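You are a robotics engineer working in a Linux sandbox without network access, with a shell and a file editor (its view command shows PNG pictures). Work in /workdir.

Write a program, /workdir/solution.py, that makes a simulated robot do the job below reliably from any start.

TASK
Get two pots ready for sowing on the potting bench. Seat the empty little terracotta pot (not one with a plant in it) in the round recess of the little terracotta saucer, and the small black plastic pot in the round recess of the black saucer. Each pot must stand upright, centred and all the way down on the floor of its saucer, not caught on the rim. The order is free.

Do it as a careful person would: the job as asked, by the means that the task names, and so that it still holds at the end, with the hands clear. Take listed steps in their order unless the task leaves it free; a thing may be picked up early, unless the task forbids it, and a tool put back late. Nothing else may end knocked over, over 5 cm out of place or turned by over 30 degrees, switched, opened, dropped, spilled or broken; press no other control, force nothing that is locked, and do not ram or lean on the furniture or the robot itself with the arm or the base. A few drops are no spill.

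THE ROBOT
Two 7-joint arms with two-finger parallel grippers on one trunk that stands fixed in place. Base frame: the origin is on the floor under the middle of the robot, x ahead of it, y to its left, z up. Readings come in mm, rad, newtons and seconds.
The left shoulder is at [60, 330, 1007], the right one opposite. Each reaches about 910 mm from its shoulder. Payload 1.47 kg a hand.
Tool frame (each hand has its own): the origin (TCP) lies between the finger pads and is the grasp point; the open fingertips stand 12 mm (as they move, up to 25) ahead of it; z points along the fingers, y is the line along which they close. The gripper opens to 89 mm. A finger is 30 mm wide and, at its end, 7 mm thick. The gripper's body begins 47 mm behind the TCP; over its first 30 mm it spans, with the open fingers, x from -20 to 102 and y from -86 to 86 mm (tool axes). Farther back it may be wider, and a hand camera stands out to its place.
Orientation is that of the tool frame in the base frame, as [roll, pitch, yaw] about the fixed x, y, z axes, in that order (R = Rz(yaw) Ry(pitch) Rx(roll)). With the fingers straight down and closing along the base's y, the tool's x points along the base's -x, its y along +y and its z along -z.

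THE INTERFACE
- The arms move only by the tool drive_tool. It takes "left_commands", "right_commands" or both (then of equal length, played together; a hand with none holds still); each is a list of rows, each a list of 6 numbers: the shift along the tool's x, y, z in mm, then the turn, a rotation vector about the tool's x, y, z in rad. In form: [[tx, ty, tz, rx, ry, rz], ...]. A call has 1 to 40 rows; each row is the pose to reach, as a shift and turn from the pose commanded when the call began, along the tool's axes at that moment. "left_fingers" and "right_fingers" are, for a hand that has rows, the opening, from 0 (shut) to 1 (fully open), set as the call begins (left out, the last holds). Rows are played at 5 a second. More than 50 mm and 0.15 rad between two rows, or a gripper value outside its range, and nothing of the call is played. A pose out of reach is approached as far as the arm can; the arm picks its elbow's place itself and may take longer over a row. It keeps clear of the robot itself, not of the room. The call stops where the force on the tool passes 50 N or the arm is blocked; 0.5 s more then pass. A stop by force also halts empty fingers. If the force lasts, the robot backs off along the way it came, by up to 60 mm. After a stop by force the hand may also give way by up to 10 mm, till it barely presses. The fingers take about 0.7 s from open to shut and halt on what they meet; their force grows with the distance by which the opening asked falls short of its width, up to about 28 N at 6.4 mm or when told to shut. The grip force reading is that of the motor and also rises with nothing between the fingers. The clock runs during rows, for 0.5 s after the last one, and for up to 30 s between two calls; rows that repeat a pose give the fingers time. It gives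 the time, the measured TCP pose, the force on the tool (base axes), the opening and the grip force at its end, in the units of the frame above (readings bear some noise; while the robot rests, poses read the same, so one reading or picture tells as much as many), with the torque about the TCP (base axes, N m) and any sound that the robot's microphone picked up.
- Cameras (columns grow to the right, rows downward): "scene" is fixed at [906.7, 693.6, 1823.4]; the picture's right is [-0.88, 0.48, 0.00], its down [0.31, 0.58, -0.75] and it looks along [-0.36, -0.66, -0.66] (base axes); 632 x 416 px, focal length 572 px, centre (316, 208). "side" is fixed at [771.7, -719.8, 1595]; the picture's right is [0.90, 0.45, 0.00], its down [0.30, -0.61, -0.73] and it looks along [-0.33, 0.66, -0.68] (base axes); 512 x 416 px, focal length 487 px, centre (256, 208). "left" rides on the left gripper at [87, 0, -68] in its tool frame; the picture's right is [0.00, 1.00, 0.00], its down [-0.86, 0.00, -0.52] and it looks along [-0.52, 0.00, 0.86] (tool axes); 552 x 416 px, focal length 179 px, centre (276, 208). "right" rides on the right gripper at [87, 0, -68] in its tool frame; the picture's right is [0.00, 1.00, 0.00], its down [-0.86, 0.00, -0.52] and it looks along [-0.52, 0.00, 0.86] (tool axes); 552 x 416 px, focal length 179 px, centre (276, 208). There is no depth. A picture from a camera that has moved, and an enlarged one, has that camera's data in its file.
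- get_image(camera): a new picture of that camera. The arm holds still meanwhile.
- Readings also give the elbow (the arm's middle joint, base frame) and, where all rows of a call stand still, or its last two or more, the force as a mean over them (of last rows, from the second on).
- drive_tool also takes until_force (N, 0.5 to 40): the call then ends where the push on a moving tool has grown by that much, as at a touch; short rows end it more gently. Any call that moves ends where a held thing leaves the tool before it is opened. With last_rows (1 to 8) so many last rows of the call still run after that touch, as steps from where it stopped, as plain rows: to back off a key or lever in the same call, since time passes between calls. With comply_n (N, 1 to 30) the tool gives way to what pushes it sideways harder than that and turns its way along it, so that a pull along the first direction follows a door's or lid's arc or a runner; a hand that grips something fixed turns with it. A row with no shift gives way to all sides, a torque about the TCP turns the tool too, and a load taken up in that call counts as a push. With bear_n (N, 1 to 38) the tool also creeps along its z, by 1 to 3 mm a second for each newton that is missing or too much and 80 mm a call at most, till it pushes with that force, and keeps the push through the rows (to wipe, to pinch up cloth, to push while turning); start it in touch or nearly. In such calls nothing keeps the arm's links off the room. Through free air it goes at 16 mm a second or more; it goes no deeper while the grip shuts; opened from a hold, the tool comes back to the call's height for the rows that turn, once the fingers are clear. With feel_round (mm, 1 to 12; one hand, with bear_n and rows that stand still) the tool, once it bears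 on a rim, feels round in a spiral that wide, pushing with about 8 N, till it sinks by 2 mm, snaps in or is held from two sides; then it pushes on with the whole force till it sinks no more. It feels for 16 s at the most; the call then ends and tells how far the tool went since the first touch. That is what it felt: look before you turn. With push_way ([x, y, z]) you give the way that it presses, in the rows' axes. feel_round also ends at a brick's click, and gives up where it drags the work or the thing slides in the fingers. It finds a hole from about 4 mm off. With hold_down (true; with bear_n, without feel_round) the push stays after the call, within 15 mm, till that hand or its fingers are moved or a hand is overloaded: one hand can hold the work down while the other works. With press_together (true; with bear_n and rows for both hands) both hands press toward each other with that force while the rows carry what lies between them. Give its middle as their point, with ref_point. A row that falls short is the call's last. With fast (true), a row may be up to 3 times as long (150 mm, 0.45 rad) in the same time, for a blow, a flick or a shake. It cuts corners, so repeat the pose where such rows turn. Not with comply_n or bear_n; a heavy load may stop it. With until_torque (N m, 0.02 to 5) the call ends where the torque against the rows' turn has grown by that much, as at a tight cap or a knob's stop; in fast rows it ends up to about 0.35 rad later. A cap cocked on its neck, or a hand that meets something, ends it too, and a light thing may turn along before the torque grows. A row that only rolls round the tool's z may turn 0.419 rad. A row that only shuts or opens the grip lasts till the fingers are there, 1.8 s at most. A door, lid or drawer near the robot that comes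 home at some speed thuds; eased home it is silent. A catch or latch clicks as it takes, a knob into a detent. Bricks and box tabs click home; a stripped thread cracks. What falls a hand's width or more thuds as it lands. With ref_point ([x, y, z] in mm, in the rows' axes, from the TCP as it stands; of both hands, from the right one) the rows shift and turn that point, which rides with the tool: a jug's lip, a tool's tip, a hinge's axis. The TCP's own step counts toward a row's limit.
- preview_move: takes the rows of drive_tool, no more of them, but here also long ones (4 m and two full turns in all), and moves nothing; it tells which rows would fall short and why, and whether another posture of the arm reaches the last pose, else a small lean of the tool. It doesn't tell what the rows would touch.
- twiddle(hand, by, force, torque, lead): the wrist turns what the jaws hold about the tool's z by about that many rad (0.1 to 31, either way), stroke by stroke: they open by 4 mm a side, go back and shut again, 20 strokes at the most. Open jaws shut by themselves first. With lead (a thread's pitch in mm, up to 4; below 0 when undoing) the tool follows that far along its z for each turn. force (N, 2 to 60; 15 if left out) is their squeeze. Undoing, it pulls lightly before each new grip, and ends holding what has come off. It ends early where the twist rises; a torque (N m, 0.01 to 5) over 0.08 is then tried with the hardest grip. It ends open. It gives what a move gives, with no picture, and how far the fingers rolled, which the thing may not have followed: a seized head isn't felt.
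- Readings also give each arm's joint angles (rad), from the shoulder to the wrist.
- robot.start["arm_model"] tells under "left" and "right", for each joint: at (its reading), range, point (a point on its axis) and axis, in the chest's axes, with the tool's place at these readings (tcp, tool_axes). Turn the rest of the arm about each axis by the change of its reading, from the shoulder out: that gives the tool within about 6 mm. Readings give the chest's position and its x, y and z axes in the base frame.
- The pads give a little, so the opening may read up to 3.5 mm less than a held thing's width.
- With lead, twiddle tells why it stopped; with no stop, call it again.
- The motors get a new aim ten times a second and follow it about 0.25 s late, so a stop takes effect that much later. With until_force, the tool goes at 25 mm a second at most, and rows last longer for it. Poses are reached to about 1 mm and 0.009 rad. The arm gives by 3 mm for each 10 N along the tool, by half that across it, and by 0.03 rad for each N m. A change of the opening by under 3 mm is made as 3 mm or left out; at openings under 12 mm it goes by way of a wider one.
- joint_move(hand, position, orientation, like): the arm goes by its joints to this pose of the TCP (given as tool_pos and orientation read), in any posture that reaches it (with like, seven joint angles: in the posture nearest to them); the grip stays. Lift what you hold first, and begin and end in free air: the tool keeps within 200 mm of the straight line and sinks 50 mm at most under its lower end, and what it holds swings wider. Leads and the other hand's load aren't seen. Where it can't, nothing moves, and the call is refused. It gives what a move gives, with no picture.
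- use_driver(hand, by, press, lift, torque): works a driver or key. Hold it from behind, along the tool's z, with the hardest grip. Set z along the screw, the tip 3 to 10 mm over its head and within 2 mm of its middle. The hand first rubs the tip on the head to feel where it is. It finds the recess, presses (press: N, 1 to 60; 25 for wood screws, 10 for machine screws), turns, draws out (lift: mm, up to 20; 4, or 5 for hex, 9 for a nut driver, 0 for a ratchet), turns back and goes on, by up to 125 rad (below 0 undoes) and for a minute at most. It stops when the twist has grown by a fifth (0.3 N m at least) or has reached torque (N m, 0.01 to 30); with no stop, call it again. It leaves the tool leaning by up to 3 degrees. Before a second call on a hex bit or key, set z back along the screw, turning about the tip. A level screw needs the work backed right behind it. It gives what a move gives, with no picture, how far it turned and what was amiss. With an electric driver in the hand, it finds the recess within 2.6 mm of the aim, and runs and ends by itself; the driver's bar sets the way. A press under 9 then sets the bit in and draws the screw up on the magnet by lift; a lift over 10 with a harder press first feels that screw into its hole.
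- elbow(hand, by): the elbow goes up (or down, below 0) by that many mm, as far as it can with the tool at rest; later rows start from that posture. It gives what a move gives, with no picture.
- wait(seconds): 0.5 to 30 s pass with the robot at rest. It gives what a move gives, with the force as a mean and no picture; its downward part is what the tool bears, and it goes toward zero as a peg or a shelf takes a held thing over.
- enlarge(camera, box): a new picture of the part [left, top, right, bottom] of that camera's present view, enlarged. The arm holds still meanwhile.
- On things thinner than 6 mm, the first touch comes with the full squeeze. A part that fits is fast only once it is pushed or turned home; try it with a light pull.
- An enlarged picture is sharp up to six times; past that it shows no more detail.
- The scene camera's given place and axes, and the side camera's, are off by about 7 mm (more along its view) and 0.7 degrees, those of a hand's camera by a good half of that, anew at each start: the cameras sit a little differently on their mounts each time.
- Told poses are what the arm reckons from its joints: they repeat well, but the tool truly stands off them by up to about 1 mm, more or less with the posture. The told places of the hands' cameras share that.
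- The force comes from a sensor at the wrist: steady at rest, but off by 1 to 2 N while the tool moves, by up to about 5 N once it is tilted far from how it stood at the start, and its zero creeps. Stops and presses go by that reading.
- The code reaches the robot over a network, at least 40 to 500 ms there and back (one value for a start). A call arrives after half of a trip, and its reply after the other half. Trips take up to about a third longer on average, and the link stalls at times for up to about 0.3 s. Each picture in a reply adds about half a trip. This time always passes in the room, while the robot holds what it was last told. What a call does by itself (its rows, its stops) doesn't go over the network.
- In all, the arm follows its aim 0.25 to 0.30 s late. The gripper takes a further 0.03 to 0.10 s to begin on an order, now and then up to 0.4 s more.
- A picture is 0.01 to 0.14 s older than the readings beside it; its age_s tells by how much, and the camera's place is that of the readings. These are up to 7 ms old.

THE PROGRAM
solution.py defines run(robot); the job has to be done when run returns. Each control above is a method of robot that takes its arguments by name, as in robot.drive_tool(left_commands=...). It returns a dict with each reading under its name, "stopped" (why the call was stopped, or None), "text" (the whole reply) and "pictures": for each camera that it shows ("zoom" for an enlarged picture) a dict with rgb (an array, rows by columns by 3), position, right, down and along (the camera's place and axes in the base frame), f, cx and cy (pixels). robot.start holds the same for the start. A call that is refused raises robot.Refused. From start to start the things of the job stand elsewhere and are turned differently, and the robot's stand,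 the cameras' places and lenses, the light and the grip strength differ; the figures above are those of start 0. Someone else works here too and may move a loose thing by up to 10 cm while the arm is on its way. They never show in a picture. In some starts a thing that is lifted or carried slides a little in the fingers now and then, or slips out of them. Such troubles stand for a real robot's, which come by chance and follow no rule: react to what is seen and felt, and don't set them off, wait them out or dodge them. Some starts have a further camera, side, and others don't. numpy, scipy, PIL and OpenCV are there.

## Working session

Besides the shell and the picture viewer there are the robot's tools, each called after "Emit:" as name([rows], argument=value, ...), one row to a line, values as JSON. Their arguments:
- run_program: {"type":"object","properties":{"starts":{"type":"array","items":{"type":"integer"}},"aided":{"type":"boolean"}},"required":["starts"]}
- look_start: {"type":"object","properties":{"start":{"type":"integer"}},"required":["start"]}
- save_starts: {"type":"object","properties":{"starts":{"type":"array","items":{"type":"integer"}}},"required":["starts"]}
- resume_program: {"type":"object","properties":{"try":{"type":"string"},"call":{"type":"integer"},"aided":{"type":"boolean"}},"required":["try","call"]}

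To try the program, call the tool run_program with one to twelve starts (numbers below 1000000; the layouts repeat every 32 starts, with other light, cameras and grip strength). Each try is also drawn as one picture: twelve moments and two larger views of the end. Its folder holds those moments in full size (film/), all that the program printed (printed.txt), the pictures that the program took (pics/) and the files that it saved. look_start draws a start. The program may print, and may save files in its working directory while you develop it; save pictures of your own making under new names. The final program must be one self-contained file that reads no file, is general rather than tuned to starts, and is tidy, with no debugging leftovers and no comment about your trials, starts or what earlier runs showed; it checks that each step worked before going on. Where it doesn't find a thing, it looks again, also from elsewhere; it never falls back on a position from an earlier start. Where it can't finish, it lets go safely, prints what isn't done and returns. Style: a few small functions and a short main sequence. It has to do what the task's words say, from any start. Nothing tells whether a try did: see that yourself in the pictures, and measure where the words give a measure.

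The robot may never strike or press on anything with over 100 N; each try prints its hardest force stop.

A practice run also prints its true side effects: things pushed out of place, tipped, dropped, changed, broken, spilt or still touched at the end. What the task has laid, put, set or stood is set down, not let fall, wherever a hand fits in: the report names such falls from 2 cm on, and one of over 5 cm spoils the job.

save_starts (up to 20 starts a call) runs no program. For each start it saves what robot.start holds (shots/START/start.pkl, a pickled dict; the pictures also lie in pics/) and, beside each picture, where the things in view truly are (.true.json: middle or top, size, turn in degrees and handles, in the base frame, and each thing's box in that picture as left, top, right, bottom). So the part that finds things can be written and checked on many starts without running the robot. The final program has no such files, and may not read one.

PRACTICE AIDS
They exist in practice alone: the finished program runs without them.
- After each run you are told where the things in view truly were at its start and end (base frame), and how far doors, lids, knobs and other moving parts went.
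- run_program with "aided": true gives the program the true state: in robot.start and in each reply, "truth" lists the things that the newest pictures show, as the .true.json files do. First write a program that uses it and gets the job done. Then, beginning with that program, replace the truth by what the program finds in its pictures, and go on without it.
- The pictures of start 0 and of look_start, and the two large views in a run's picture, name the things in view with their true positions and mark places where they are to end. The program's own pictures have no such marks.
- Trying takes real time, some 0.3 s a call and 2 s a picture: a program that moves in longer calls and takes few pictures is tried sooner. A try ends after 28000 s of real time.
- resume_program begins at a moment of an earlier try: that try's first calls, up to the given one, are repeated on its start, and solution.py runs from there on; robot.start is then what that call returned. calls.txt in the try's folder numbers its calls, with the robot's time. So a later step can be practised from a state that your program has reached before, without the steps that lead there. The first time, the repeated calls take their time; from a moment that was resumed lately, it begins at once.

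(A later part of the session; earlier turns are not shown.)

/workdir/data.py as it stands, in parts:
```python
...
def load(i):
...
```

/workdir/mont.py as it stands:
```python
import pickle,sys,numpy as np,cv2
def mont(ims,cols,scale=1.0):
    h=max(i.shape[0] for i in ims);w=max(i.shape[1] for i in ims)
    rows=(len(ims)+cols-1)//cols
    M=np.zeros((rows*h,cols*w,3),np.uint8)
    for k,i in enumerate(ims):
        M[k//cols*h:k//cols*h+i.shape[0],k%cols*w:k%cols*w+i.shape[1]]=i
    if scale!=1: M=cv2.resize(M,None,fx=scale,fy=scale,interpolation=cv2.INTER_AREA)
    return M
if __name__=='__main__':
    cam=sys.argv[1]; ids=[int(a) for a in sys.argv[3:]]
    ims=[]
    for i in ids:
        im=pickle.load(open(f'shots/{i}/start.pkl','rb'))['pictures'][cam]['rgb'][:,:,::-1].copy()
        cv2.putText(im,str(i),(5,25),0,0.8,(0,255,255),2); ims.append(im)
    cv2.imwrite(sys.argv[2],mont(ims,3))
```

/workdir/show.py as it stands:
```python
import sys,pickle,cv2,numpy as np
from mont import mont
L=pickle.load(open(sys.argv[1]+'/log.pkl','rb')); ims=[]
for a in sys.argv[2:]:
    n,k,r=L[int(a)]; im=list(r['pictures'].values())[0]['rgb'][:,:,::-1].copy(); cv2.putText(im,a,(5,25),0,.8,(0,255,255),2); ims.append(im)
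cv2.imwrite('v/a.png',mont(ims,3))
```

```bash
cd /workdir && cut -c1-220 runs/006_start4/printed.txt | head -150
```

```text
[0] survey clay pot[682  84] black pot[ 778 -288] clay saucer[ 592 -222] black saucer[826 -72] [1.23, 1.84, 1.72, 1.92]
[0] plan_grip clay pot right cost 2.2 posture [612.5  -1.5] pitch 0 cam [ 1.8 -1.7 -2.2]
[6] survey clay pot[685  84] black pot[ 778 -288] clay saucer[ 589 -228] black saucer[826 -75] [1.21, 1.27, 1.65, 1.71]
[6] measure clay pot [687.5  88.3 877.8] tilt 0.0 ERR [ 1.5 -1.7 -1.7] truetilt 0 [0.29, 0.94, 0.94]
[6] is_seated clay pot False off [ 98.5 316.3  -8.2]
   #7 19.9 right n4 [634.1, 55.9, 1040.7] F[0.3, 0.3, -0.1] op43.9  
   #11 27.4 right n4 [644.1, 61.9, 972.3] F[0.6, 1.2, 1.1] op12.0  
   #12 29.4 right n7 [643.5, 61.9, 1006.7] F[-0.2, 0.5, -2.9] op12.0  
[13] measure_held clay pot [684.3  84.7 910.6] tilt 2.0 ERR [ 1.7 -1.3 -2.9] truetilt 2 rim in tool [-1.4 50.2  3.7] 0.99
   #14 34.3 right n19 [540.9, -240.8, 1007.8] F[-0.2, 0.5, -2.5] op12.0  
[15] measure_held clay pot [ 589.5 -227.7  912.9] tilt 0.4 ERR [ 1.2 -1.9 -2.6] truetilt 0 rim in tool [-1.3 49.8  4.4] 1.0
[15] measure clay saucer [ 591.  -222.8  879.1] tilt 0.0 ERR [-0.  -1.8 -0.9] truetilt 0 [0.37, 0.84]
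[15] measure_held clay pot [ 589.5 -227.6  912.9] tilt 0.4 ERR [ 1.2 -1.8 -2.6] truetilt 0 rim in tool [-1.3 49.8  4.4] 1.0
   #16 36.1 right n4 [542.8, -235.1, 1007.7] F[-0.3, 0.2, -3.0] op11.7  
[17] measure_held clay pot [ 590.1 -221.9  909.4] tilt 0.7 ERR [ 0.7 -2.  -2.1] truetilt 1 rim in tool [-1.3 49.7  7.3] 1.0
[17] measure clay saucer [ 590.6 -222.8  879.6] tilt 0.0 ERR [-0.4 -1.8 -0.4] truetilt 0 [0.36, 0.87]
[17] measure_held clay pot [ 590.3 -221.9  909.4] tilt 0.7 ERR [ 0.8 -2.  -2.1] truetilt 1 rim in tool [-1.4 49.8  7.4] 1.0
   #18 38.4 right n6 [542.6, -236.0, 990.5] F[0.3, 0.3, -2.9] op11.7  
[19] measure_held clay pot [ 591.1 -223.4  893.2] tilt 0.2 ERR [ 1.2 -2.2 -2.3] truetilt 0 rim in tool [-1.4 49.9  6.8] 0.99
   #20 40.1 right n4 [541.2, -235.7, 988.3] F[-0.1, 0.0, -3.1] op11.7  
   #21 42.6 right n13 [541.1, -235.5, 981.1] F[0.2, 0.4, -2.5] op11.7 stopped in row 9 (right hand): the force on the tool changed by as much as was asked; the commanded pose now lies on the row's line, as far along as t
   #22 44.5 right n4 [541.6, -235.3, 980.6] F[0.4, 0.0, 0.2] op43.9  
[23] plan_grip clay pot right cost -0.2 posture [430.   -1.6] pitch 0 cam [ 1.1 -1.9 -2.3]
   #24 48.7 right n4 [529.8, -238.7, 1056.2] F[0.3, 0.3, 0.3] op88.4  
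[27] survey clay pot[ 588 -223] black pot[ 778 -288] clay saucer[ 587 -225] black saucer[826 -75] [1.06, 1.13, 1.95, 1.97]
[27] measure clay pot [ 589.5 -222.3  884. ] tilt 0.0 ERR [ 0.6 -1.4 -1.5] truetilt 0 [0.45, 0.91, 0.91]
[27] measure clay saucer [ 590.5 -222.5  880. ] tilt 0.0 ERR [-0.5 -1.5  0. ] truetilt 0 [0.33, 0.78]
[27] measure clay pot [ 589.5 -222.4  884. ] tilt 0.0 ERR [ 0.6 -1.4 -1.5] truetilt 0 [0.45, 0.91, 0.91]
[27] measure clay saucer [ 590.5 -222.5  880. ] tilt 0.0 ERR [-0.5 -1.5  0. ] truetilt 0 [0.32, 0.78]
[27] measure clay pot [ 589.5 -222.4  884. ] tilt 0.0 ERR [ 0.6 -1.4 -1.5] truetilt 0 [0.45, 0.91, 0.91]
[27] is_seated clay pot True off [-1.   0.2 -2. ]
[27] plan_grip black pot right cost 5.5 posture [563.8  -1.3] pitch -29 cam [ 0.6 -1.9 -2.2]
[31] survey clay pot[ 586 -219] black pot[ 778 -288] clay saucer[ 593 -219] black saucer[826 -75] [0.89, 0.93, 1.82, 1.87]
[31] measure black pot [ 778.1 -283.   879.4] tilt 0.0 ERR [ 0.1 -1.  -0.6] truetilt 0 [0.63, 0.88, 0.88]
[31] is_seated black pot False off [ -47.9 -208.    -4.6]
   #32 56.3 right n4 [715.7, -307.4, 1029.1] F[0.4, 0.0, 0.1] op44.5  
   #36 63.9 right n4 [728.7, -274.8, 967.1] F[0.5, 0.3, 0.0] op9.6  
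   #37 66.0 right n7 [728.7, -275.1, 1002.1] F[0.3, 0.7, -0.8] op9.6  
[38] measure_held black pot [ 788.4 -283.4  917.3] tilt 8.5 ERR [ 2.1 -2.7 -3.2] truetilt 8 rim in tool [ 8.8 49.5  0.7] 0.94
   #39 70.2 right n16 [782.9, -50.4, 1004.4] F[0.0, 0.2, -0.4] op9.6  
[40] measure_held black pot [827.4 -76.2 912.9] tilt 0.5 ERR [ 2.2 -3.8 -4.1] truetilt 4 rim in tool [ 8.6 50.1  0.7] 0.9
[40] measure black saucer [826.8 -71.5 880. ] tilt 0.0 ERR [ 0.8 -2.5 -0. ] truetilt 0 [0.19, 0.6]
[40] measure_held black pot [827.6 -76.6 912.6] tilt 0.8 ERR [ 2.3 -4.  -4.4] truetilt 4 rim in tool [ 8.5 50.2  1. ] 0.89
   #41 72.0 right n4 [782.1, -46.1, 1005.9] F[-0.1, 0.4, -0.8] op9.6  
[42] measure_held black pot [826.8 -71.1 913.3] tilt 0.3 ERR [ 2.7 -4.3 -4.7] truetilt 5 rim in tool [ 8.3 50.6  1.2] 0.91
[42] measure black saucer None [0.17, 0.0]
[45] survey clay pot[ 580 -228] black pot[826 -71] clay saucer[ 599 -237] black saucer[826 -71] [0.48, 0.54, 1.04, 1.11]
   #46 74.9 right n4 [782.3, -46.2, 1005.6] F[0.0, 0.3, -0.9] op9.6  
[47] measure_held black pot [826.4 -70.8 913.1] tilt 0.1 ERR [ 2.3 -2.9 -3.9] truetilt 4 rim in tool [ 8.5 49.8  1.1] 0.9
[47] measure black saucer None [0.17, 0.0]
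[50] survey clay pot[ 586 -231] black pot[826 -70] clay saucer[ 599 -234] black saucer[826 -71] [0.51, 0.53, 1.05, 1.11]
   #51 77.7 right n4 [782.9, -46.8, 1004.9] F[0.0, 0.5, -1.2] op9.6  
[52] measure_held black pot [827.1 -72.3 912.6] tilt 0.3 ERR [ 2.3 -4.1 -4.4] truetilt 4 rim in tool [ 8.7 50.6  1. ] 0.9
[52] measure black saucer None [0.17, 0.0]
[55] survey clay pot[ 589 -234] black pot[827 -72] clay saucer[ 599 -237] black saucer[826 -71] [0.49, 0.53, 1.05, 1.1]
   #56 80.5 right n4 [782.3, -46.1, 1005.9] F[0.3, 0.2, -0.9] op9.6  
[57] measure_held black pot [826.5 -71.3 913.2] tilt 0.3 ERR [ 2.6 -3.1 -4.8] truetilt 4 rim in tool [ 8.6 50.2  1.4] 0.88
[57] measure black saucer None [0.17, 0.0]
[60] survey clay pot[ 589 -234] black pot[826 -71] clay saucer[ 599 -237] black saucer[826 -71] [0.5, 0.55, 1.05, 1.11]
   #61 83.4 right n4 [781.9, -47.1, 1005.2] F[0.1, 0.5, -1.0] op9.6  
[62] measure_held black pot [826.8 -71.7 912.9] tilt 0.4 ERR [ 2.5 -3.9 -5.1] truetilt 5 rim in tool [ 8.7 50.2  1. ] 0.89
[62] measure black saucer None [0.17, 0.0]
[65] survey clay pot[ 589 -234] black pot[826 -71] clay saucer[ 599 -237] black saucer[826 -74] [0.47, 0.49, 1.05, 1.11]
   #66 86.2 right n4 [782.8, -50.5, 1005.6] F[0.1, 0.6, -0.9] op9.6  
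[67] measure_held black pot [826.9 -75.6 913.2] tilt 0.3 ERR [ 3.  -3.4 -4.8] truetilt 4 rim in tool [ 8.9 50.1  1. ] 0.91
[67] measure black saucer None [0.19, 0.53]
[70] survey clay pot[ 589 -234] black pot[826 -75] clay saucer[ 599 -237] black saucer[826 -71] [0.5, 0.53, 1.08, 1.12]
   #71 89.1 right n4 [782.2, -45.8, 1005.6] F[-0.4, 0.0, -1.1] op9.6  
[72] measure_held black pot [826.8 -69.9 913. ] tilt 0.5 ERR [ 2.6 -3.3 -4. ] truetilt 5 rim in tool [ 8.6 50.   1.2] 0.9
[72] measure black saucer None [0.17, 0.0]
[75] survey clay pot[ 589 -234] black pot[826 -69] clay saucer[ 599 -237] black saucer[826 -71] [0.51, 0.54, 1.06, 1.1]
Looking again: the black pot could not be lined up with its saucer
   #76 97.0 right n33 [782.5, -45.5, 974.6] F[0.2, 0.8, 0.3] op9.6 stopped in row 30 (right hand): the force on the tool changed by as much as was asked; the commanded pose now lies on the row's line, as far along as the
   #77 98.9 right n4 [782.6, -45.5, 974.7] F[0.3, 0.6, -0.5] op43.7  
[82] survey clay pot[ 574 -216] black pot[820 -66] clay saucer[ 586 -222] black saucer[826 -72] [0.46, 1.26, 0.72, 1.1]
[82] plan_grip black pot right cost 6.6 posture [584.   -0.9] pitch -40 cam [ 0.6 -1.9 -2.2]
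[86] survey clay pot[1000 -264] black pot[823 -66] clay saucer[ 598 -237] black saucer[826 -69] [0.4, 0.44, 1.17, 1.2]
[86] measure black pot [822.9 -65.2 883. ] tilt 0.0 ERR [ 0.9 -1.2 -1. ] truetilt 0 [0.42, 0.93, 0.76]
[86] measure black saucer [827.8 -70.3 880. ] tilt 0.0 ERR [ 1.8 -1.3 -0. ] truetilt 0 [0.27, 0.9]
[86] measure black pot [822.9 -65.2 882.9] tilt 0.0 ERR [ 0.9 -1.2 -1.1] truetilt 0 [0.42, 0.92, 0.76]
[86] measure black saucer [827.8 -70.3 879.9] tilt 0.0 ERR [ 1.8 -1.3 -0.1] truetilt 0 [0.28, 0.93]
[86] measure black pot [822.9 -65.2 882.9] tilt 0.0 ERR [ 0.9 -1.2 -1.1] truetilt 0 [0.42, 0.92, 0.77]
[86] is_seated black pot False off [-4.9  5.2 -1. ]
   #87 108.5 right n4 [752.6, -79.3, 1025.4] F[-0.2, 0.0, -0.4] op44.5  
   #91 116.1 right n4 [779.1, -42.8, 971.4] F[0.2, 0.5, 0.0] op10.4  
   #92 118.2 right n7 [778.9, -42.7, 1002.9] F[0.2, 0.3, -1.4] op9.1  
[93] measure_held black pot [833.9 -62.2 916.3] tilt 5.7 ERR [ 1.9 -1.5 -2. ] truetilt 8 rim in tool [ 8.4 49.2  3.4] 0.96
   #94 120.1 right n5 [780.8, -55.6, 1004.4] F[0.3, 0.1, -0.8] op9.1  
[95] measure_held black pot [830.2 -69.4 913.2] tilt 2.0 ERR [ 1.5 -1.5 -1.8] truetilt 5 rim in tool [ 8.4 47.6  2.8] 0.91
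[95] measure black saucer None [0.15, 0.0]
[98] survey black pot[830 -69] clay saucer[ 598 -231] black saucer[827 -70] [0.46, 0.52, 1.0, 1.04]
   #99 123.1 right n4 [780.9, -56.2, 1005.8] F[0.3, 0.2, -1.3] op9.1  
[100] measure_held black pot [827.1 -70.6 912.9] tilt 0.2 ERR [ 1.  -1.5 -2.1] truetilt 3 rim in tool [ 8.1 47.4  2.7] 0.92
[100] measure black saucer None [0.14, 0.0]
[103] survey black pot[827 -70] clay saucer[ 595 -231] black saucer[827 -70] [0.5, 0.56, 0.99, 1.05]
   #104 126.0 right n4 [781.6, -56.3, 1005.8] F[0.4, 0.5, -0.9] op9.1  
[105] measure_held black pot [827.4 -70.1 912.9] tilt 0.2 ERR [ 1.4 -1.2 -2.1] truetilt 3 rim in tool [ 8.4 47.2  2.5] 0.93
[105] measure black saucer None [0.14, 0.0]
[108] survey black pot[827 -70] clay saucer[ 598 -231] black saucer[830 -70] [0.46, 0.53, 0.95, 1.04]
   #109 128.9 right n4 [785.6, -56.2, 1006.0] F[-0.3, 0.6, -0.9] op9.1  
[110] measure_held black pot [831.4 -70.3 912.7] tilt 0.1 ERR [ 1.3 -1.3 -2.3] truetilt 3 rim in tool [ 8.1 47.1  2.7] 0.93
[110] measure black saucer None [0.15, 0.0]
[113] survey black pot[831 -70] clay saucer[ 589 -225] black saucer[827 -73] [0.46, 0.51, 0.99, 1.02]
   #114 131.7 right n4 [782.1, -59.6, 1005.8] F[0.1, 0.4, -1.0] op9.1  
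[115] measure_held black pot [827.8 -73.7 912.8] tilt 0.4 ERR [ 1.1 -1.6 -2.3] truetilt 3 rim in tool [ 8.7 47.5  2.9] 0.92
[115] measure black saucer None [0.16, 0.0]
[118] survey black pot[827 -73] clay saucer[ 586 -225] black saucer[827 -73] [0.46, 0.5, 1.02, 1.07]
   #119 134.6 right n4 [781.6, -59.2, 1006.0] F[0.2, 0.2, -1.1] op9.1  
[120] measure_held black pot [828.4 -73.5 913.2] tilt 0.3 ERR [ 1.4 -1.2 -2.8] truetilt 3 rim in tool [ 8.7 47.9  3.1] 0.91
[120] measure black saucer None [0.15, 0.0]
[123] survey black pot[828 -73] clay saucer[ 601 -231] black saucer[827 -76] [0.46, 0.51, 1.03, 1.07]
   #124 137.4 right n4 [780.8, -61.6, 1005.6] F[0.0, 0.7, -1.0] op9.1  
[125] measure_held black pot [827.1 -76.8 912.3] tilt 1.1 ERR [ 1.8 -2.2 -2.7] truetilt 3 rim in tool [ 8.6 48.8  3.8] 0.98
[125] measure black saucer None [0.16, 0.0]
[128] survey black pot[827 -76] clay saucer[ 586 -225] black saucer[827 -73] [0.45, 0.47, 1.03, 1.07]
   #129 140.3 right n4 [780.1, -60.0, 1006.6] F[0.1, 0.3, -1.1] op9.1  
[130] measure_held black pot [828.1 -73.8 913.7] tilt 0.5 ERR [ 1.8 -1.9 -3.3] truetilt 4 rim in tool [ 8.6 48.5  3.5] 0.95
[130] measure black saucer None [0.16, 0.0]
[133] survey black pot[828 -73] clay saucer[ 598 -231] black saucer[827 -76] [0.47, 0.5, 1.06, 1.08]
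Looking again: the black pot could not be lined up with its saucer
   #134 148.0 right n33 [780.5, -60.1, 976.7] F[0.1, 0.6, 0.2] op9.1 stopped in row 28 (right hand): the force on the tool changed by as much as was asked; the commanded pose now lies on the row's line, as far along as t
   #135 149.9 right n4 [780.5, -60.1, 976.7] F[0.0, 0.3, -0.1] op43.9  
[140] survey clay pot[ 586 -204] black pot[826 -66] clay saucer[ 586 -228] black saucer[826 -72] [0.53, 1.2, 0.7, 1.11]
[140] plan_grip black pot right cost 6.8 posture [589.7  -0.9] pitch -40 cam [ 0.5 -1.7 -2.2]
[144] survey clay pot[1000 -264] black pot[823 -72] clay saucer[ 598 -237] black saucer[826 -75] [0.37, 0.41, 1.12, 1.22]
[144] measure black pot [825.7 -70.2 882.7] tilt 0.0 ERR [ 1.7 -1.2 -1.3] truetilt 0 [0.39, 0.89, 0.75]
[144] measure black saucer [827.6 -70.3 879.8] tilt 0.0 ERR [ 1.6 -1.3 -0.2] truetilt 0 [0.32, 0.97]
[144] measure black pot [825.6 -70.1 882.8] tilt 0.0 ERR [ 1.6 -1.1 -1.2] truetilt 0 [0.4, 0.89, 0.74]
[144] measure black saucer [827.6 -70.3 879.8] tilt 0.0 ERR [ 1.6 -1.3 -0.2] truetilt 0 [0.31, 1.0]
[144] measure black pot [825.6 -70.1 882.8] tilt 0.0 ERR [ 1.6 -1.1 -1.2] truetilt 0 [0.4, 0.89, 0.74]
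[144] is_seated black pot True off [-2.1  0.2 -1. ]
[144] plan_grip clay pot right cost 103.8 posture [985.6  -1.5] pitch 0 cam [ 0.5 -1.7 -2.2]
Looking again: the clay pot or its saucer is out of reach
[148] survey clay pot[ 580 -186] black pot[820 -66] clay saucer[ 592 -222] black saucer[826 -72] [0.43, 1.0, 0.71, 1.23]
[148] plan_grip clay pot right cost 2.1 posture [435.3  -1. ] pitch 0 cam [ 0.4 -1.7 -2.2]
[152] survey clay pot[ 586 -222] black pot[823 -72] clay saucer[ 589 -225] black saucer[826 -78] [1.04, 1.11, 1.19, 1.23]
[152] measure clay pot [ 588.9 -222.7  884.5] tilt 0.0 ERR [-0.1 -1.7 -1. ] truetilt 0 [0.42, 0.94, 0.92]
[152] plan_grip clay pot right cost 1.7 posture [468.   -0.5] pitch 0 cam [ 0.4 -1.7 -2.1]
[156] survey clay pot[ 588 -225] black pot[823 -72] clay saucer[ 592 -222] black saucer[826 -75] [1.06, 1.1, 0.93, 0.97]
[156] measure clay pot [ 589.  -223.3  884.4] tilt 0.0 ERR [-0.  -2.3 -1.1] truetilt 0 [0.48, 0.96, 0.93]
[156] measure clay saucer [ 591.9 -222.6  879.5] tilt 0.0 ERR [ 0.9 -1.6 -0.5] truetilt 0 [0.31, 0.9]
[156] measure clay pot [ 589.  -223.3  884.4] tilt 0.0 ERR [-0.  -2.3 -1.1] truetilt 0 [0.48, 0.95, 0.95]
[156] measure clay saucer [ 591.9 -222.6  879.5] tilt 0.0 ERR [ 0.9 -1.6 -0.5] truetilt 0 [0.31, 0.9]
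[156] measure clay pot [ 589.  -223.3  884.4] tilt 0.0 ERR [-0.  -2.3 -1.1] truetilt 0 [0.48, 0.95, 0.95]
[156] is_seated clay pot False off [-3.  -0.7 -1.1]
   #157 170.6 right n4 [544.8, -177.8, 1047.7] F[0.4, 0.4, 0.2] op44.5  
   #161 178.2 right n4 [552.7, -186.4, 978.4] F[-0.4, -0.3, 0.7] op12.0  
   #162 180.1 right n6 [552.2, -186.2, 1006.6] F[0.2, 0.1, -2.5] op11.7  
[163] measure_held clay pot [ 585.6 -222.2  910.6] tilt 1.3 ERR [ 0.4 -3.1 -1.9] truetilt 2 rim in tool [-1.5 51.6  3.9] 0.96
   #164 181.8 right n4 [557.5, -184.8, 1007.5] F[0.0, 0.3, -2.8] op11.7  
```

View /workdir/runs/006_start4/film.png

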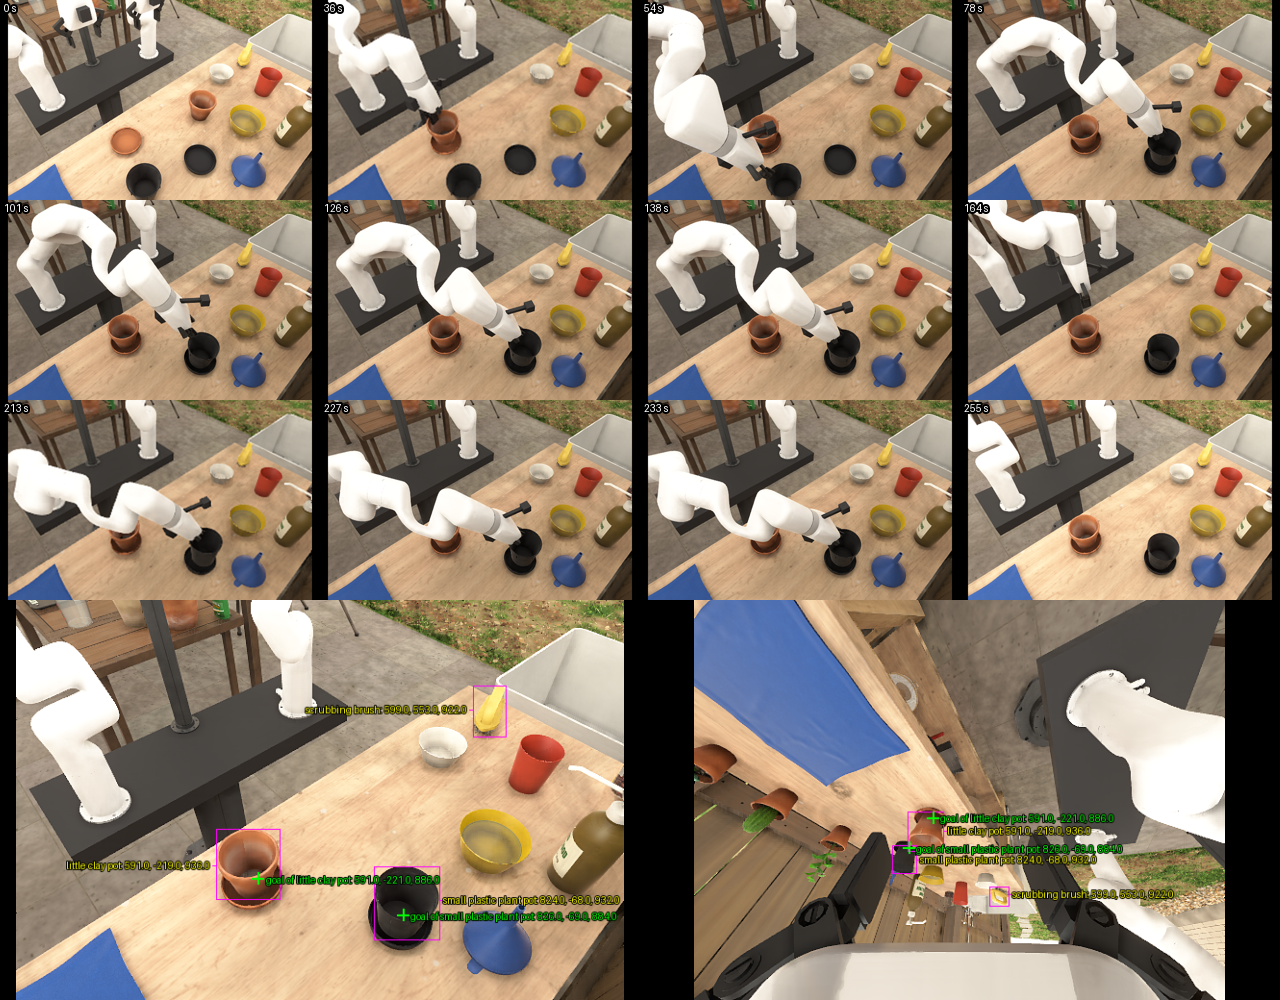

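```bash
cd /workdir && python show.py runs/006_start4 30 34 38 40 42 85 89 93 95 && cut -c1-200 runs/006_start7/printed.txt | head -120
```

```text
[0] survey clay pot[730 150] black pot[ 670 -162] clay saucer[ 748 -360] black saucer[706 -30] [1.44, 2.03, 1.65, 1.58]
[0] plan_grip clay pot right cost 6.6 posture [597.7  -0.8] pitch -40 cam [11.7  0.1 -5.1]
[5] survey clay pot[721 150] black pot[ 670 -162] clay saucer[ 748 -363] black saucer[709 -21] [1.37, 1.39, 1.39, 1.42]
[5] measure clay pot [719.1 148.4 878.5] tilt 0.0 ERR [ 0.1 -0.6 -1. ] truetilt 0 [0.47, 0.99, 1.0]
[5] is_seated clay pot False off [-28.9 511.4  -7.5]
   #10 20.0 right n4 [671.7, 165.4, 972.6] F[-0.6, -0.8, 0.7] op14.8  
   #11 22.0 right n7 [672.1, 166.0, 1006.8] F[-0.2, -0.3, -3.0] op14.8  
[12] measure_held clay pot [720.9 151.6 914. ] tilt 3.0 ERR [ 0.6 -0.1 -1.6] truetilt 3 rim in tool [ 4.  46.2  2.8] 0.99
   #13 28.7 right n29 [706.3, -340.3, 1007.9] F[0.2, 0.0, -3.0] op14.8  
[14] measure_held clay pot [ 746.1 -363.6  912.7] tilt 0.3 ERR [-1.1 -0.8 -1.8] truetilt 0 rim in tool [ 3.4 46.1  2.4] 1.0
[14] measure clay saucer None [0.08, 0.0]
[17] survey clay pot[ 746 -363] black pot[ 670 -162] clay saucer[ 751 -360] black saucer[712 -21] [0.65, 0.7, 1.73, 1.74]
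   #18 31.4 right n4 [711.7, -335.9, 1007.5] F[0.0, -0.2, -2.9] op14.8  
[19] measure_held clay pot [ 751.1 -359.7  912.2] tilt 0.2 ERR [-0.7 -0.5 -1.3] truetilt 1 rim in tool [ 3.7 46.3  2.5] 1.0
[19] measure clay saucer None [0.11, 0.0]
[22] survey clay pot[ 751 -359] black pot[ 670 -162] clay saucer[ 742 -363] black saucer[709 -21] [0.57, 0.6, 1.77, 1.78]
   #23 34.2 right n5 [702.3, -340.2, 1008.5] F[0.0, -0.1, -3.0] op14.8  
[24] measure_held clay pot [ 742.5 -363.8  913.3] tilt 0.3 ERR [-0.8 -0.9 -2.2] truetilt 0 rim in tool [ 3.5 46.4  2.4] 1.0
[24] measure clay saucer None [0.1, 0.0]
[27] survey clay pot[ 742 -363] black pot[ 670 -162] clay saucer[ 748 -360] black saucer[712 -21] [0.96, 0.97, 1.74, 1.75]
   #28 36.8 right n4 [708.3, -335.1, 1008.4] F[0.0, -0.1, -3.0] op14.8  
[29] measure_held clay pot [ 747.7 -359.3  913. ] tilt 0.3 ERR [-0.2 -0.  -1.5] truetilt 1 rim in tool [ 3.5 46.4  2.4] 0.99
[29] measure clay saucer None [0.13, 0.0]
[32] survey clay pot[ 747 -359] black pot[ 670 -162] clay saucer[ 754 -357] black saucer[712 -21] [0.65, 0.67, 1.77, 1.78]
   #33 39.5 right n4 [714.5, -333.5, 1008.8] F[0.0, -0.3, -3.1] op14.8  
[34] measure_held clay pot [ 754.1 -356.7  913.3] tilt 0.2 ERR [-1.   0.1 -2.2] truetilt 0 rim in tool [ 3.5 46.1  2.5] 0.98
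[34] measure clay saucer None [0.13, 0.0]
[37] survey clay pot[ 754 -356] black pot[ 670 -162] clay saucer[ 730 -354] black saucer[712 -21] [0.64, 0.61, 1.78, 1.84]
   #38 42.5 right n6 [690.2, -330.1, 1008.4] F[0.0, -0.1, -3.1] op14.8  
[39] measure_held clay pot [ 729.2 -354.   912.9] tilt 0.3 ERR [-0.6  0.1 -1.6] truetilt 1 rim in tool [ 3.5 46.2  2.4] 0.98
[39] measure clay saucer None [0.12, 0.0]
[42] survey clay pot[ 729 -354] black pot[ 670 -162] clay saucer[ 748 -354] black saucer[712 -21] [1.02, 0.95, 1.72, 1.74]
   #43 45.4 right n5 [708.5, -331.3, 1008.2] F[0.0, -0.3, -3.0] op14.8  
[44] measure_held clay pot [ 748.6 -354.8  912.9] tilt 0.3 ERR [-0.6 -0.8 -1.6] truetilt 0 rim in tool [ 3.7 46.2  2.6] 0.99
[44] measure clay saucer None [0.12, 0.0]
[47] survey clay pot[ 748 -354] black pot[ 670 -162] clay saucer[ 754 -354] black saucer[712 -21] [0.63, 0.65, 1.8, 1.8]
   #48 48.0 right n4 [714.5, -330.2, 1008.1] F[-0.1, -0.2, -3.2] op14.8  
[49] measure_held clay pot [ 754.8 -353.7  912.9] tilt 0.3 ERR [-0.4 -0.7 -1.6] truetilt 0 rim in tool [ 3.8 46.3  2.6] 0.99
[49] measure clay saucer None [0.12, 0.0]
[52] survey clay pot[ 754 -353] black pot[ 670 -162] clay saucer[ 742 -357] black saucer[712 -21] [0.61, 0.63, 1.81, 1.85]
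Looking again: the clay pot could not be lined up with its saucer
   #53 55.3 right n33 [714.2, -329.6, 979.3] F[0.1, -0.5, -2.2] op14.4 stopped in row 27 (right hand): the force on the tool changed by as much as was asked; the commanded pose now lies on the row's l
   #54 57.2 right n4 [714.9, -330.2, 979.4] F[0.2, -0.3, 0.0] op44.1  
[59] survey clay pot[ 754 -360] black pot[ 670 -162] clay saucer[ 742 -354] black saucer[712 -18] [0.61, 2.02, 0.73, 1.87]
[59] plan_grip clay pot right cost 2.3 posture [574.3  -1. ] pitch 0 cam [11.6 -0.4 -5. ]
[63] survey clay pot[ 754 -354] black pot[ 670 -162] clay saucer[ 745 -354] black saucer[712 -21] [0.81, 0.92, 1.43, 1.43]
[63] measure clay pot [ 753.4 -354.2  884.3] tilt 0.1 ERR [-1.6 -1.3 -1.2] truetilt 0 [0.44, 0.99, 0.98]
[63] measure clay saucer [ 742.9 -359.5  879.8] tilt 0.0 ERR [-1.1  0.5 -0.2] truetilt 0 [0.27, 1.0]
[63] measure clay pot [ 753.4 -354.2  884.3] tilt 0.1 ERR [-1.6 -1.3 -1.2] truetilt 0 [0.45, 0.99, 0.99]
[63] measure clay saucer [ 742.9 -359.5  879.8] tilt 0.0 ERR [-1.1  0.5 -0.2] truetilt 0 [0.25, 1.0]
[63] measure clay pot [ 753.4 -354.2  884.3] tilt 0.1 ERR [-1.6 -1.3 -1.2] truetilt 0 [0.45, 0.99, 0.99]
[63] is_seated clay pot False off [10.5  5.3 -1.5]
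   #64 66.8 right n4 [696.2, -328.4, 1046.7] F[-0.1, -0.1, -0.1] op44.1  
   #68 74.2 right n4 [707.1, -333.3, 978.7] F[-0.6, -0.5, -0.2] op12.0  
   #69 76.1 right n6 [706.5, -333.3, 1007.5] F[-0.2, -0.2, -3.2] op12.0  
[70] measure_held clay pot [ 747.8 -352.3  911.1] tilt 2.2 ERR [-0.5 -1.2 -1.4] truetilt 2 rim in tool [-0.4 49.5  3.4] 0.92
   #71 77.8 right n4 [698.8, -338.5, 1007.0] F[-0.1, 0.0, -3.0] op12.0  
[72] measure_held clay pot [ 743.3 -359.4  912.4] tilt 0.2 ERR [-0.6 -1.2 -2.1] truetilt 1 rim in tool [-0.3 49.5  3.5] 0.92
[72] measure clay saucer [ 743.2 -359.6  880.4] tilt 0.0 ERR [-0.8  0.4  0.4] truetilt 0 [0.34, 0.97]
[72] measure_held clay pot [ 743.3 -359.4  912.4] tilt 0.2 ERR [-0.6 -1.2 -2.1] truetilt 1 rim in tool [-0.3 49.5  3.5] 0.92
   #73 79.9 right n6 [698.4, -339.1, 988.8] F[-0.1, -0.1, -3.1] op12.0  
[74] measure_held clay pot [ 743.3 -359.7  894.7] tilt 0.2 ERR [-0.9 -0.8 -1.8] truetilt 0 rim in tool [-0.4 49.5  3.3] 0.92
   #75 81.6 right n4 [698.4, -338.9, 985.3] F[-0.2, -0.1, -3.1] op12.0  
   #76 84.1 right n13 [699.0, -338.9, 978.6] F[-0.2, 0.0, -1.9] op12.0 stopped in row 9 (right hand): the force on the tool changed by as much as was asked; the commanded pose now lies on the row's li
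   #77 85.7 right n4 [699.0, -338.9, 978.6] F[-0.2, -0.1, -0.2] op44.5  
[78] plan_grip clay pot right cost 3.0 posture [559.3  -1.3] pitch 0 cam [11.1 -0.7 -4.7]
[82] survey clay pot[ 746 -356] black pot[ 670 -162] clay saucer[ 740 -359] black saucer[712 -21] [0.76, 0.82, 1.43, 1.43]
[82] measure clay pot [ 743.8 -359.3  884.3] tilt 0.1 ERR [-0.2 -1.3 -1.2] truetilt 0 [0.36, 0.96, 0.97]
[82] measure clay saucer [ 742.8 -359.4  880.1] tilt 0.0 ERR [-1.2  0.6  0.1] truetilt 0 [0.16, 0.83]
[82] measure clay pot [ 743.8 -359.3  884.3] tilt 0.1 ERR [-0.2 -1.3 -1.2] truetilt 0 [0.37, 0.96, 0.97]
[82] measure clay saucer [ 742.8 -359.4  880.1] tilt 0.0 ERR [-1.2  0.6  0.1] truetilt 0 [0.17, 0.83]
[82] measure clay pot [ 743.8 -359.3  884.3] tilt 0.1 ERR [-0.2 -1.3 -1.2] truetilt 0 [0.37, 0.96, 0.97]
[82] is_seated clay pot True off [ 1.   0.1 -1.7]
[82] plan_grip black pot right cost 2.1 posture [515.   -1.6] pitch 0 cam [11.  -1.  -4.9]
[86] survey clay pot[ 746 -362] black pot[ 670 -162] clay saucer[ 736 -359] black saucer[709 -21] [0.85, 0.93, 1.77, 1.78]
[86] measure black pot [ 664.4 -163.2  878.8] tilt 0.1 ERR [-0.6 -0.2 -1.2] truetilt 0 [0.61, 0.92, 0.91]
[86] is_seated black pot False off [ -44.6 -142.2   -5.2]
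   #87 97.0 right n4 [609.3, -178.6, 1037.1] F[-0.2, 0.0, -0.4] op43.5  
   #91 104.4 right n4 [616.7, -176.2, 968.2] F[-0.1, -0.3, -0.1] op10.4  
   #92 106.5 right n7 [616.9, -176.9, 1002.3] F[-0.4, -0.1, -0.9] op10.4  
[93] measure_held black pot [ 664.3 -163.5  912.6] tilt 0.2 ERR [-0.7 -0.4 -1.4] truetilt 0 rim in tool [ 0.6 49.7  0.1] 0.92
   #94 109.3 right n10 [667.6, -46.6, 1002.6] F[-0.4, -0.1, -1.1] op10.4  
[95] measure_held black pot [710.6 -19.3 911.9] tilt 1.0 ERR [ 0.6  0.9 -2.1] truetilt 0 rim in tool [ 0.7 50.3  0.9] 0.92
[95] measure black saucer [703.  -22.1 878.1] tilt 0.0 ERR [ 0.  -0.1 -1.9] truetilt 0 [0.4, 1.0]
[95] measure_held black pot [712.  -19.3 911.3] tilt 1.0 ERR [ 1.8  1.  -2.7] truetilt 0 rim in tool [ 0.4 51.1  1.6] 0.93
   #96 111.1 right n4 [659.1, -47.8, 1003.1] F[-0.3, -0.4, -0.9] op10.4  
[97] measure_held black pot [704.4 -21.6 911.7] tilt 0.5 ERR [ 3.1  1.3 -3.3] truetilt 1 rim in tool [ 0.  51.7  1.6] 0.92
[97] measure black saucer [703.3 -22.2 878.2] tilt 0.0 ERR [ 0.3 -0.2 -1.8] truetilt 0 [0.4, 1.0]
[97] measure_held black pot [705.4 -21.4 911.3] tilt 0.7 ERR [ 3.8  1.3 -3.8] truetilt 1 rim in tool [-0.2 52.2  2. ] 0.94
   #98 113.3 right n6 [658.1, -48.1, 982.1] F[-0.4, -0.2, -1.0] op10.4  
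[99] measure_held black pot [702.2 -22.2 889.5] tilt 0.4 ERR [ 2.6  0.7 -3.5] truetilt 1 rim in tool [-0.1 51.8  1.9] 0.92
   #100 115.0 right n4 [658.8, -48.6, 980.1] F[-0.3, -0.2, -0.9] op10.4  
   #101 117.6 right n13 [658.7, -48.0, 972.2] F[-0.1, -0.4, 0.3] op10.4 stopped in row 10 (right hand): the force on the tool changed by as much as was asked; the commanded pose now lies on the row's 
   #102 119.4 right n4 [658.7, -48.0, 972.2] F[-0.5, -0.3, -0.2] op44.5  
[103] plan_grip black pot right cost 2.6 posture [594.9  -1.7] pitch 0 cam [11.  -1.  -4.9]
   #104 123.5 right n4 [652.8, -51.6, 1048.1] F[-0.3, -0.1, -0.1] op88.3  
[107] survey clay pot[ 737 -353] black pot[705 -22] clay saucer[ 739 -359] black saucer[712 -19] [0.73, 0.77, 1.21, 1.21]
[107] measure black pot [698.8 -23.1 883.9] tilt 0.0 ERR [-1.1 -0.1 -0.1] truetilt 0 [0.5, 0.98, 0.98]
[107] measure black saucer [703.1 -22.2 879.5] tilt 0.0 ERR [ 0.1 -0.2 -0.5] truetilt 0 [0.27, 0.85]
[107] measure black pot [699.1 -23.2 883.7] tilt 0.0 ERR [-0.9 -0.2 -0.3] truetilt 0 [0.48, 0.98, 0.97]
[107] measure black saucer [703.1 -22.2 879.5] tilt 0.0 ERR [ 0.1 -0.2 -0.5] truetilt 0 [0.27, 0.85]
[107] measure black pot [699.1 -23.2 883.7] tilt 0.0 ERR [-0.9 -0.2 -0.3] truetilt 0 [0.48, 0.98, 0.97]
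[107] is_seated black pot False off [-4.  -1.   0.2]
   #108 126.2 right n4 [649.6, -53.7, 1042.6] F[-0.3, -0.1, -0.1] op44.1  
   #112 133.6 right n4 [657.4, -49.4, 972.3] F[-0.1, 0.1, -0.2] op10.4  
   #113 135.4 right n6 [656.8, -49.5, 1002.1] F[-0.3, -0.1, -0.9] op10.4  
[114] measure_held black pot [700.1 -22.3 910.4] tilt 0.5 ERR [ 2.5  0.6 -2.7] truetilt 1 rim in tool [-0.1 51.8  2. ] 0.92
   #115 137.1 right n4 [659.1, -48.7, 1003.9] F[-0.4, -0.2, -1.0] op10.4  
[116] measure_held black pot [703.8 -22.1 912.5] tilt 0.2 ERR [ 2.8  1.  -2.5] truetilt 1 rim in tool [-0.1 52.4  2.4] 0.92
[116] measure black saucer [703.  -22.1 878.4] tilt 0.0 ERR [ 0.  -0.1 -1.6] truetilt 0 [0.38, 1.0]
[116] measure_held black pot [703.8 -22.1 912.5] tilt 0.2 ERR [ 2.9  1.1 -2.5] truetilt 1 rim in tool [-0.1 52.4  2.5] 0.91
   #117 139.3 right n6 [657.9, -49.1, 981.7] F[-0.2, -0.4, -0.8] op10.4  
[118] measure_held black pot [703.7 -22.5 889.5] tilt 0.1 ERR [ 3.6  0.6 -3.5] truetilt 1 rim in tool [-0.6 53.   3.2] 0.95
   #119 141.0 right n4 [658.0, -49.2, 979.6] F[-0.4, -0.1, -0.7] op10.4  
   #120 143.7 right n13 [657.8, -49.2, 971.3] F[0.3, -0.3, 0.4] op10.4 stopped in row 10 (right hand): the force on the tool changed by as much as was asked; the commanded pose now lies on the row's l
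   #121 145.5 right n4 [657.8, -49.2, 971.4] F[-0.1, -0.4, -0.1] op44.5  
[122] plan_grip black pot right cost 3.6 posture [594.   -1.7] pitch 0 cam [11.1 -1.  -4.8]
   #123 149.5 right n4 [653.3, -51.8, 1048.0] F[-0.2, -0.3, -0.2] op88.7  
[126] survey clay pot[ 740 -344] black pot[706 -22] clay saucer[ 739 -359] black saucer[712 -22] [0.76, 0.8, 1.21, 1.26]
[126] measure black pot [699.5 -23.  883.5] tilt 0.1 ERR [-0.5 -0.  -0.5] truetilt 0 [0.49, 0.98, 0.98]
```

View /workdir/v/a.png

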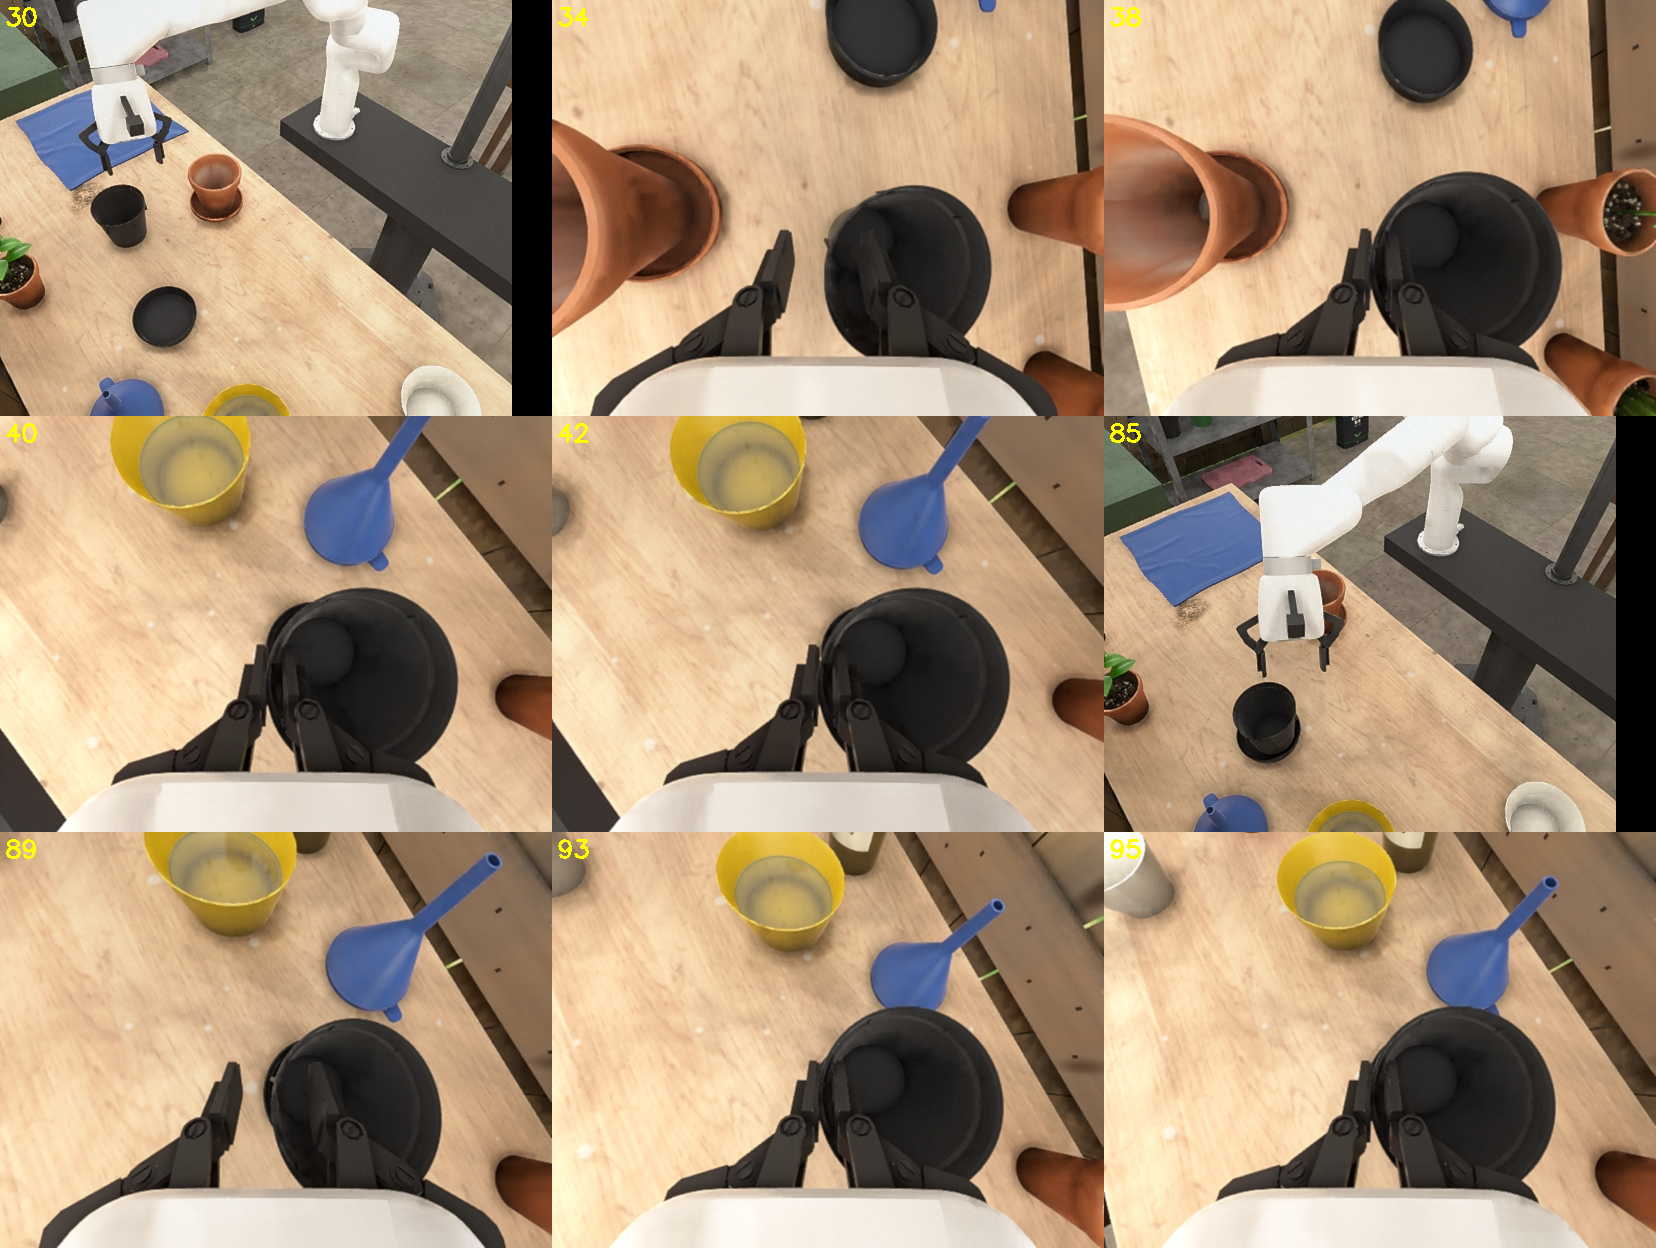

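```bash
cd /workdir && cat > solution.py <<'E'
import numpy as np, pickle
def run(robot):
    out=[]
    T={t['name']:t for t in robot.start['truth']}
    for cam in ('scene','side'):
        if cam not in robot.start['pictures']: continue
        p=robot.start['pictures'][cam]
        for n in ('little clay pot','small plastic plant pot','clay saucer','black saucer'):
            ts=[t for t in robot.start['truth'] if t['name']==n and ('top' in t or 'pot' in n)]
            if not ts: continue
            t=ts[0]; c=np.array(t.get('centre') or t['top'],float)
            l=np.array([p['right'],p['down'],p['along']])@(c-p['position'])
            u=np.array([p['cx'],p['cy']])+p['f']*l[:2]/l[2]; h=p['f']*120/l[2]
            H,W=p['rgb'].shape[:2]
            box=[int(max(u[0]-h,0)),int(max(u[1]-h,0)),int(min(u[0]+h,W)),int(min(u[1]+h,H))]
            if box[2]-box[0]<20 or box[3]-box[1]<20: continue
            r=robot.enlarge(camera=cam,box=box)
            z=r['pictures']['zoom']; out.append((cam,n,t,z,box)); print(cam,n,box,z['rgb'].shape,z['f'],z['cx'],z['cy'])
    pickle.dump((robot.start,out),open('zoom.pkl','wb'))
E
python - <<'E'
import json,glob
for f in sorted(glob.glob('/workdir/shots/0/pics/*scene*.true.json')):
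    for t in json.load(open(f)) if isinstance(json.load(open(f)),list) else json.load(open(f))['things']:
        if 'saucer' in t['name'] or 'pot' in t['name']: print(t)
import pickle
s=pickle.load(open('/workdir/shots/0/start.pkl','rb')); print(s['arm_model']['left']['range'])
E
```

```text
{'name': 'little clay pot', 'centre': [528.0, 93.0, 930.0], 'size': [110.0, 110.0, 101.0], 'yaw': -63.0, 'tilt': 0, 'foot_top_z': [880.0, 981.0], 'box': [312, 272, 369, 338]}
{'name': 'clay saucer', 'top': [551.0, -387.0, 886.0], 'size': [71.0, 71.0], 'yaw': 177.0}
{'name': 'small plastic plant pot', 'centre': [747.0, -242.0, 928.0], 'size': [104.0, 104.0, 96.0], 'yaw': -85.0, 'tilt': 0, 'foot_top_z': [880.0, 976.0], 'box': [151, 209, 200, 267]}
{'name': 'black saucer', 'top': [652.0, -84.0, 884.0], 'size': [75.0, 75.0], 'yaw': 152.0}
{'name': 'black saucer', 'centre': [652.0, -84.0, 890.0], 'size': [114.0, 114.0, 20.0], 'yaw': 152.0, 'tilt': 0, 'foot_top_z': [880.0, 900.0], 'box': [221, 262, 274, 307]}
{'name': 'little clay saucer', 'centre': [551.0, -387.0, 890.0], 'size': [116.0, 114.0, 20.0], 'yaw': 177.0, 'tilt': 0, 'foot_top_z': [880.0, 900.0], 'box': [214, 173, 260, 205]}
[[-3.05433, 3.05433], [-2.02458, 2.05949], [-3.05433, 3.05433], [-0.05236, 3.15905], [-3.05433, 3.05433], [-1.65806, 3.10669], [-3.05433, 3.05433]]
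```

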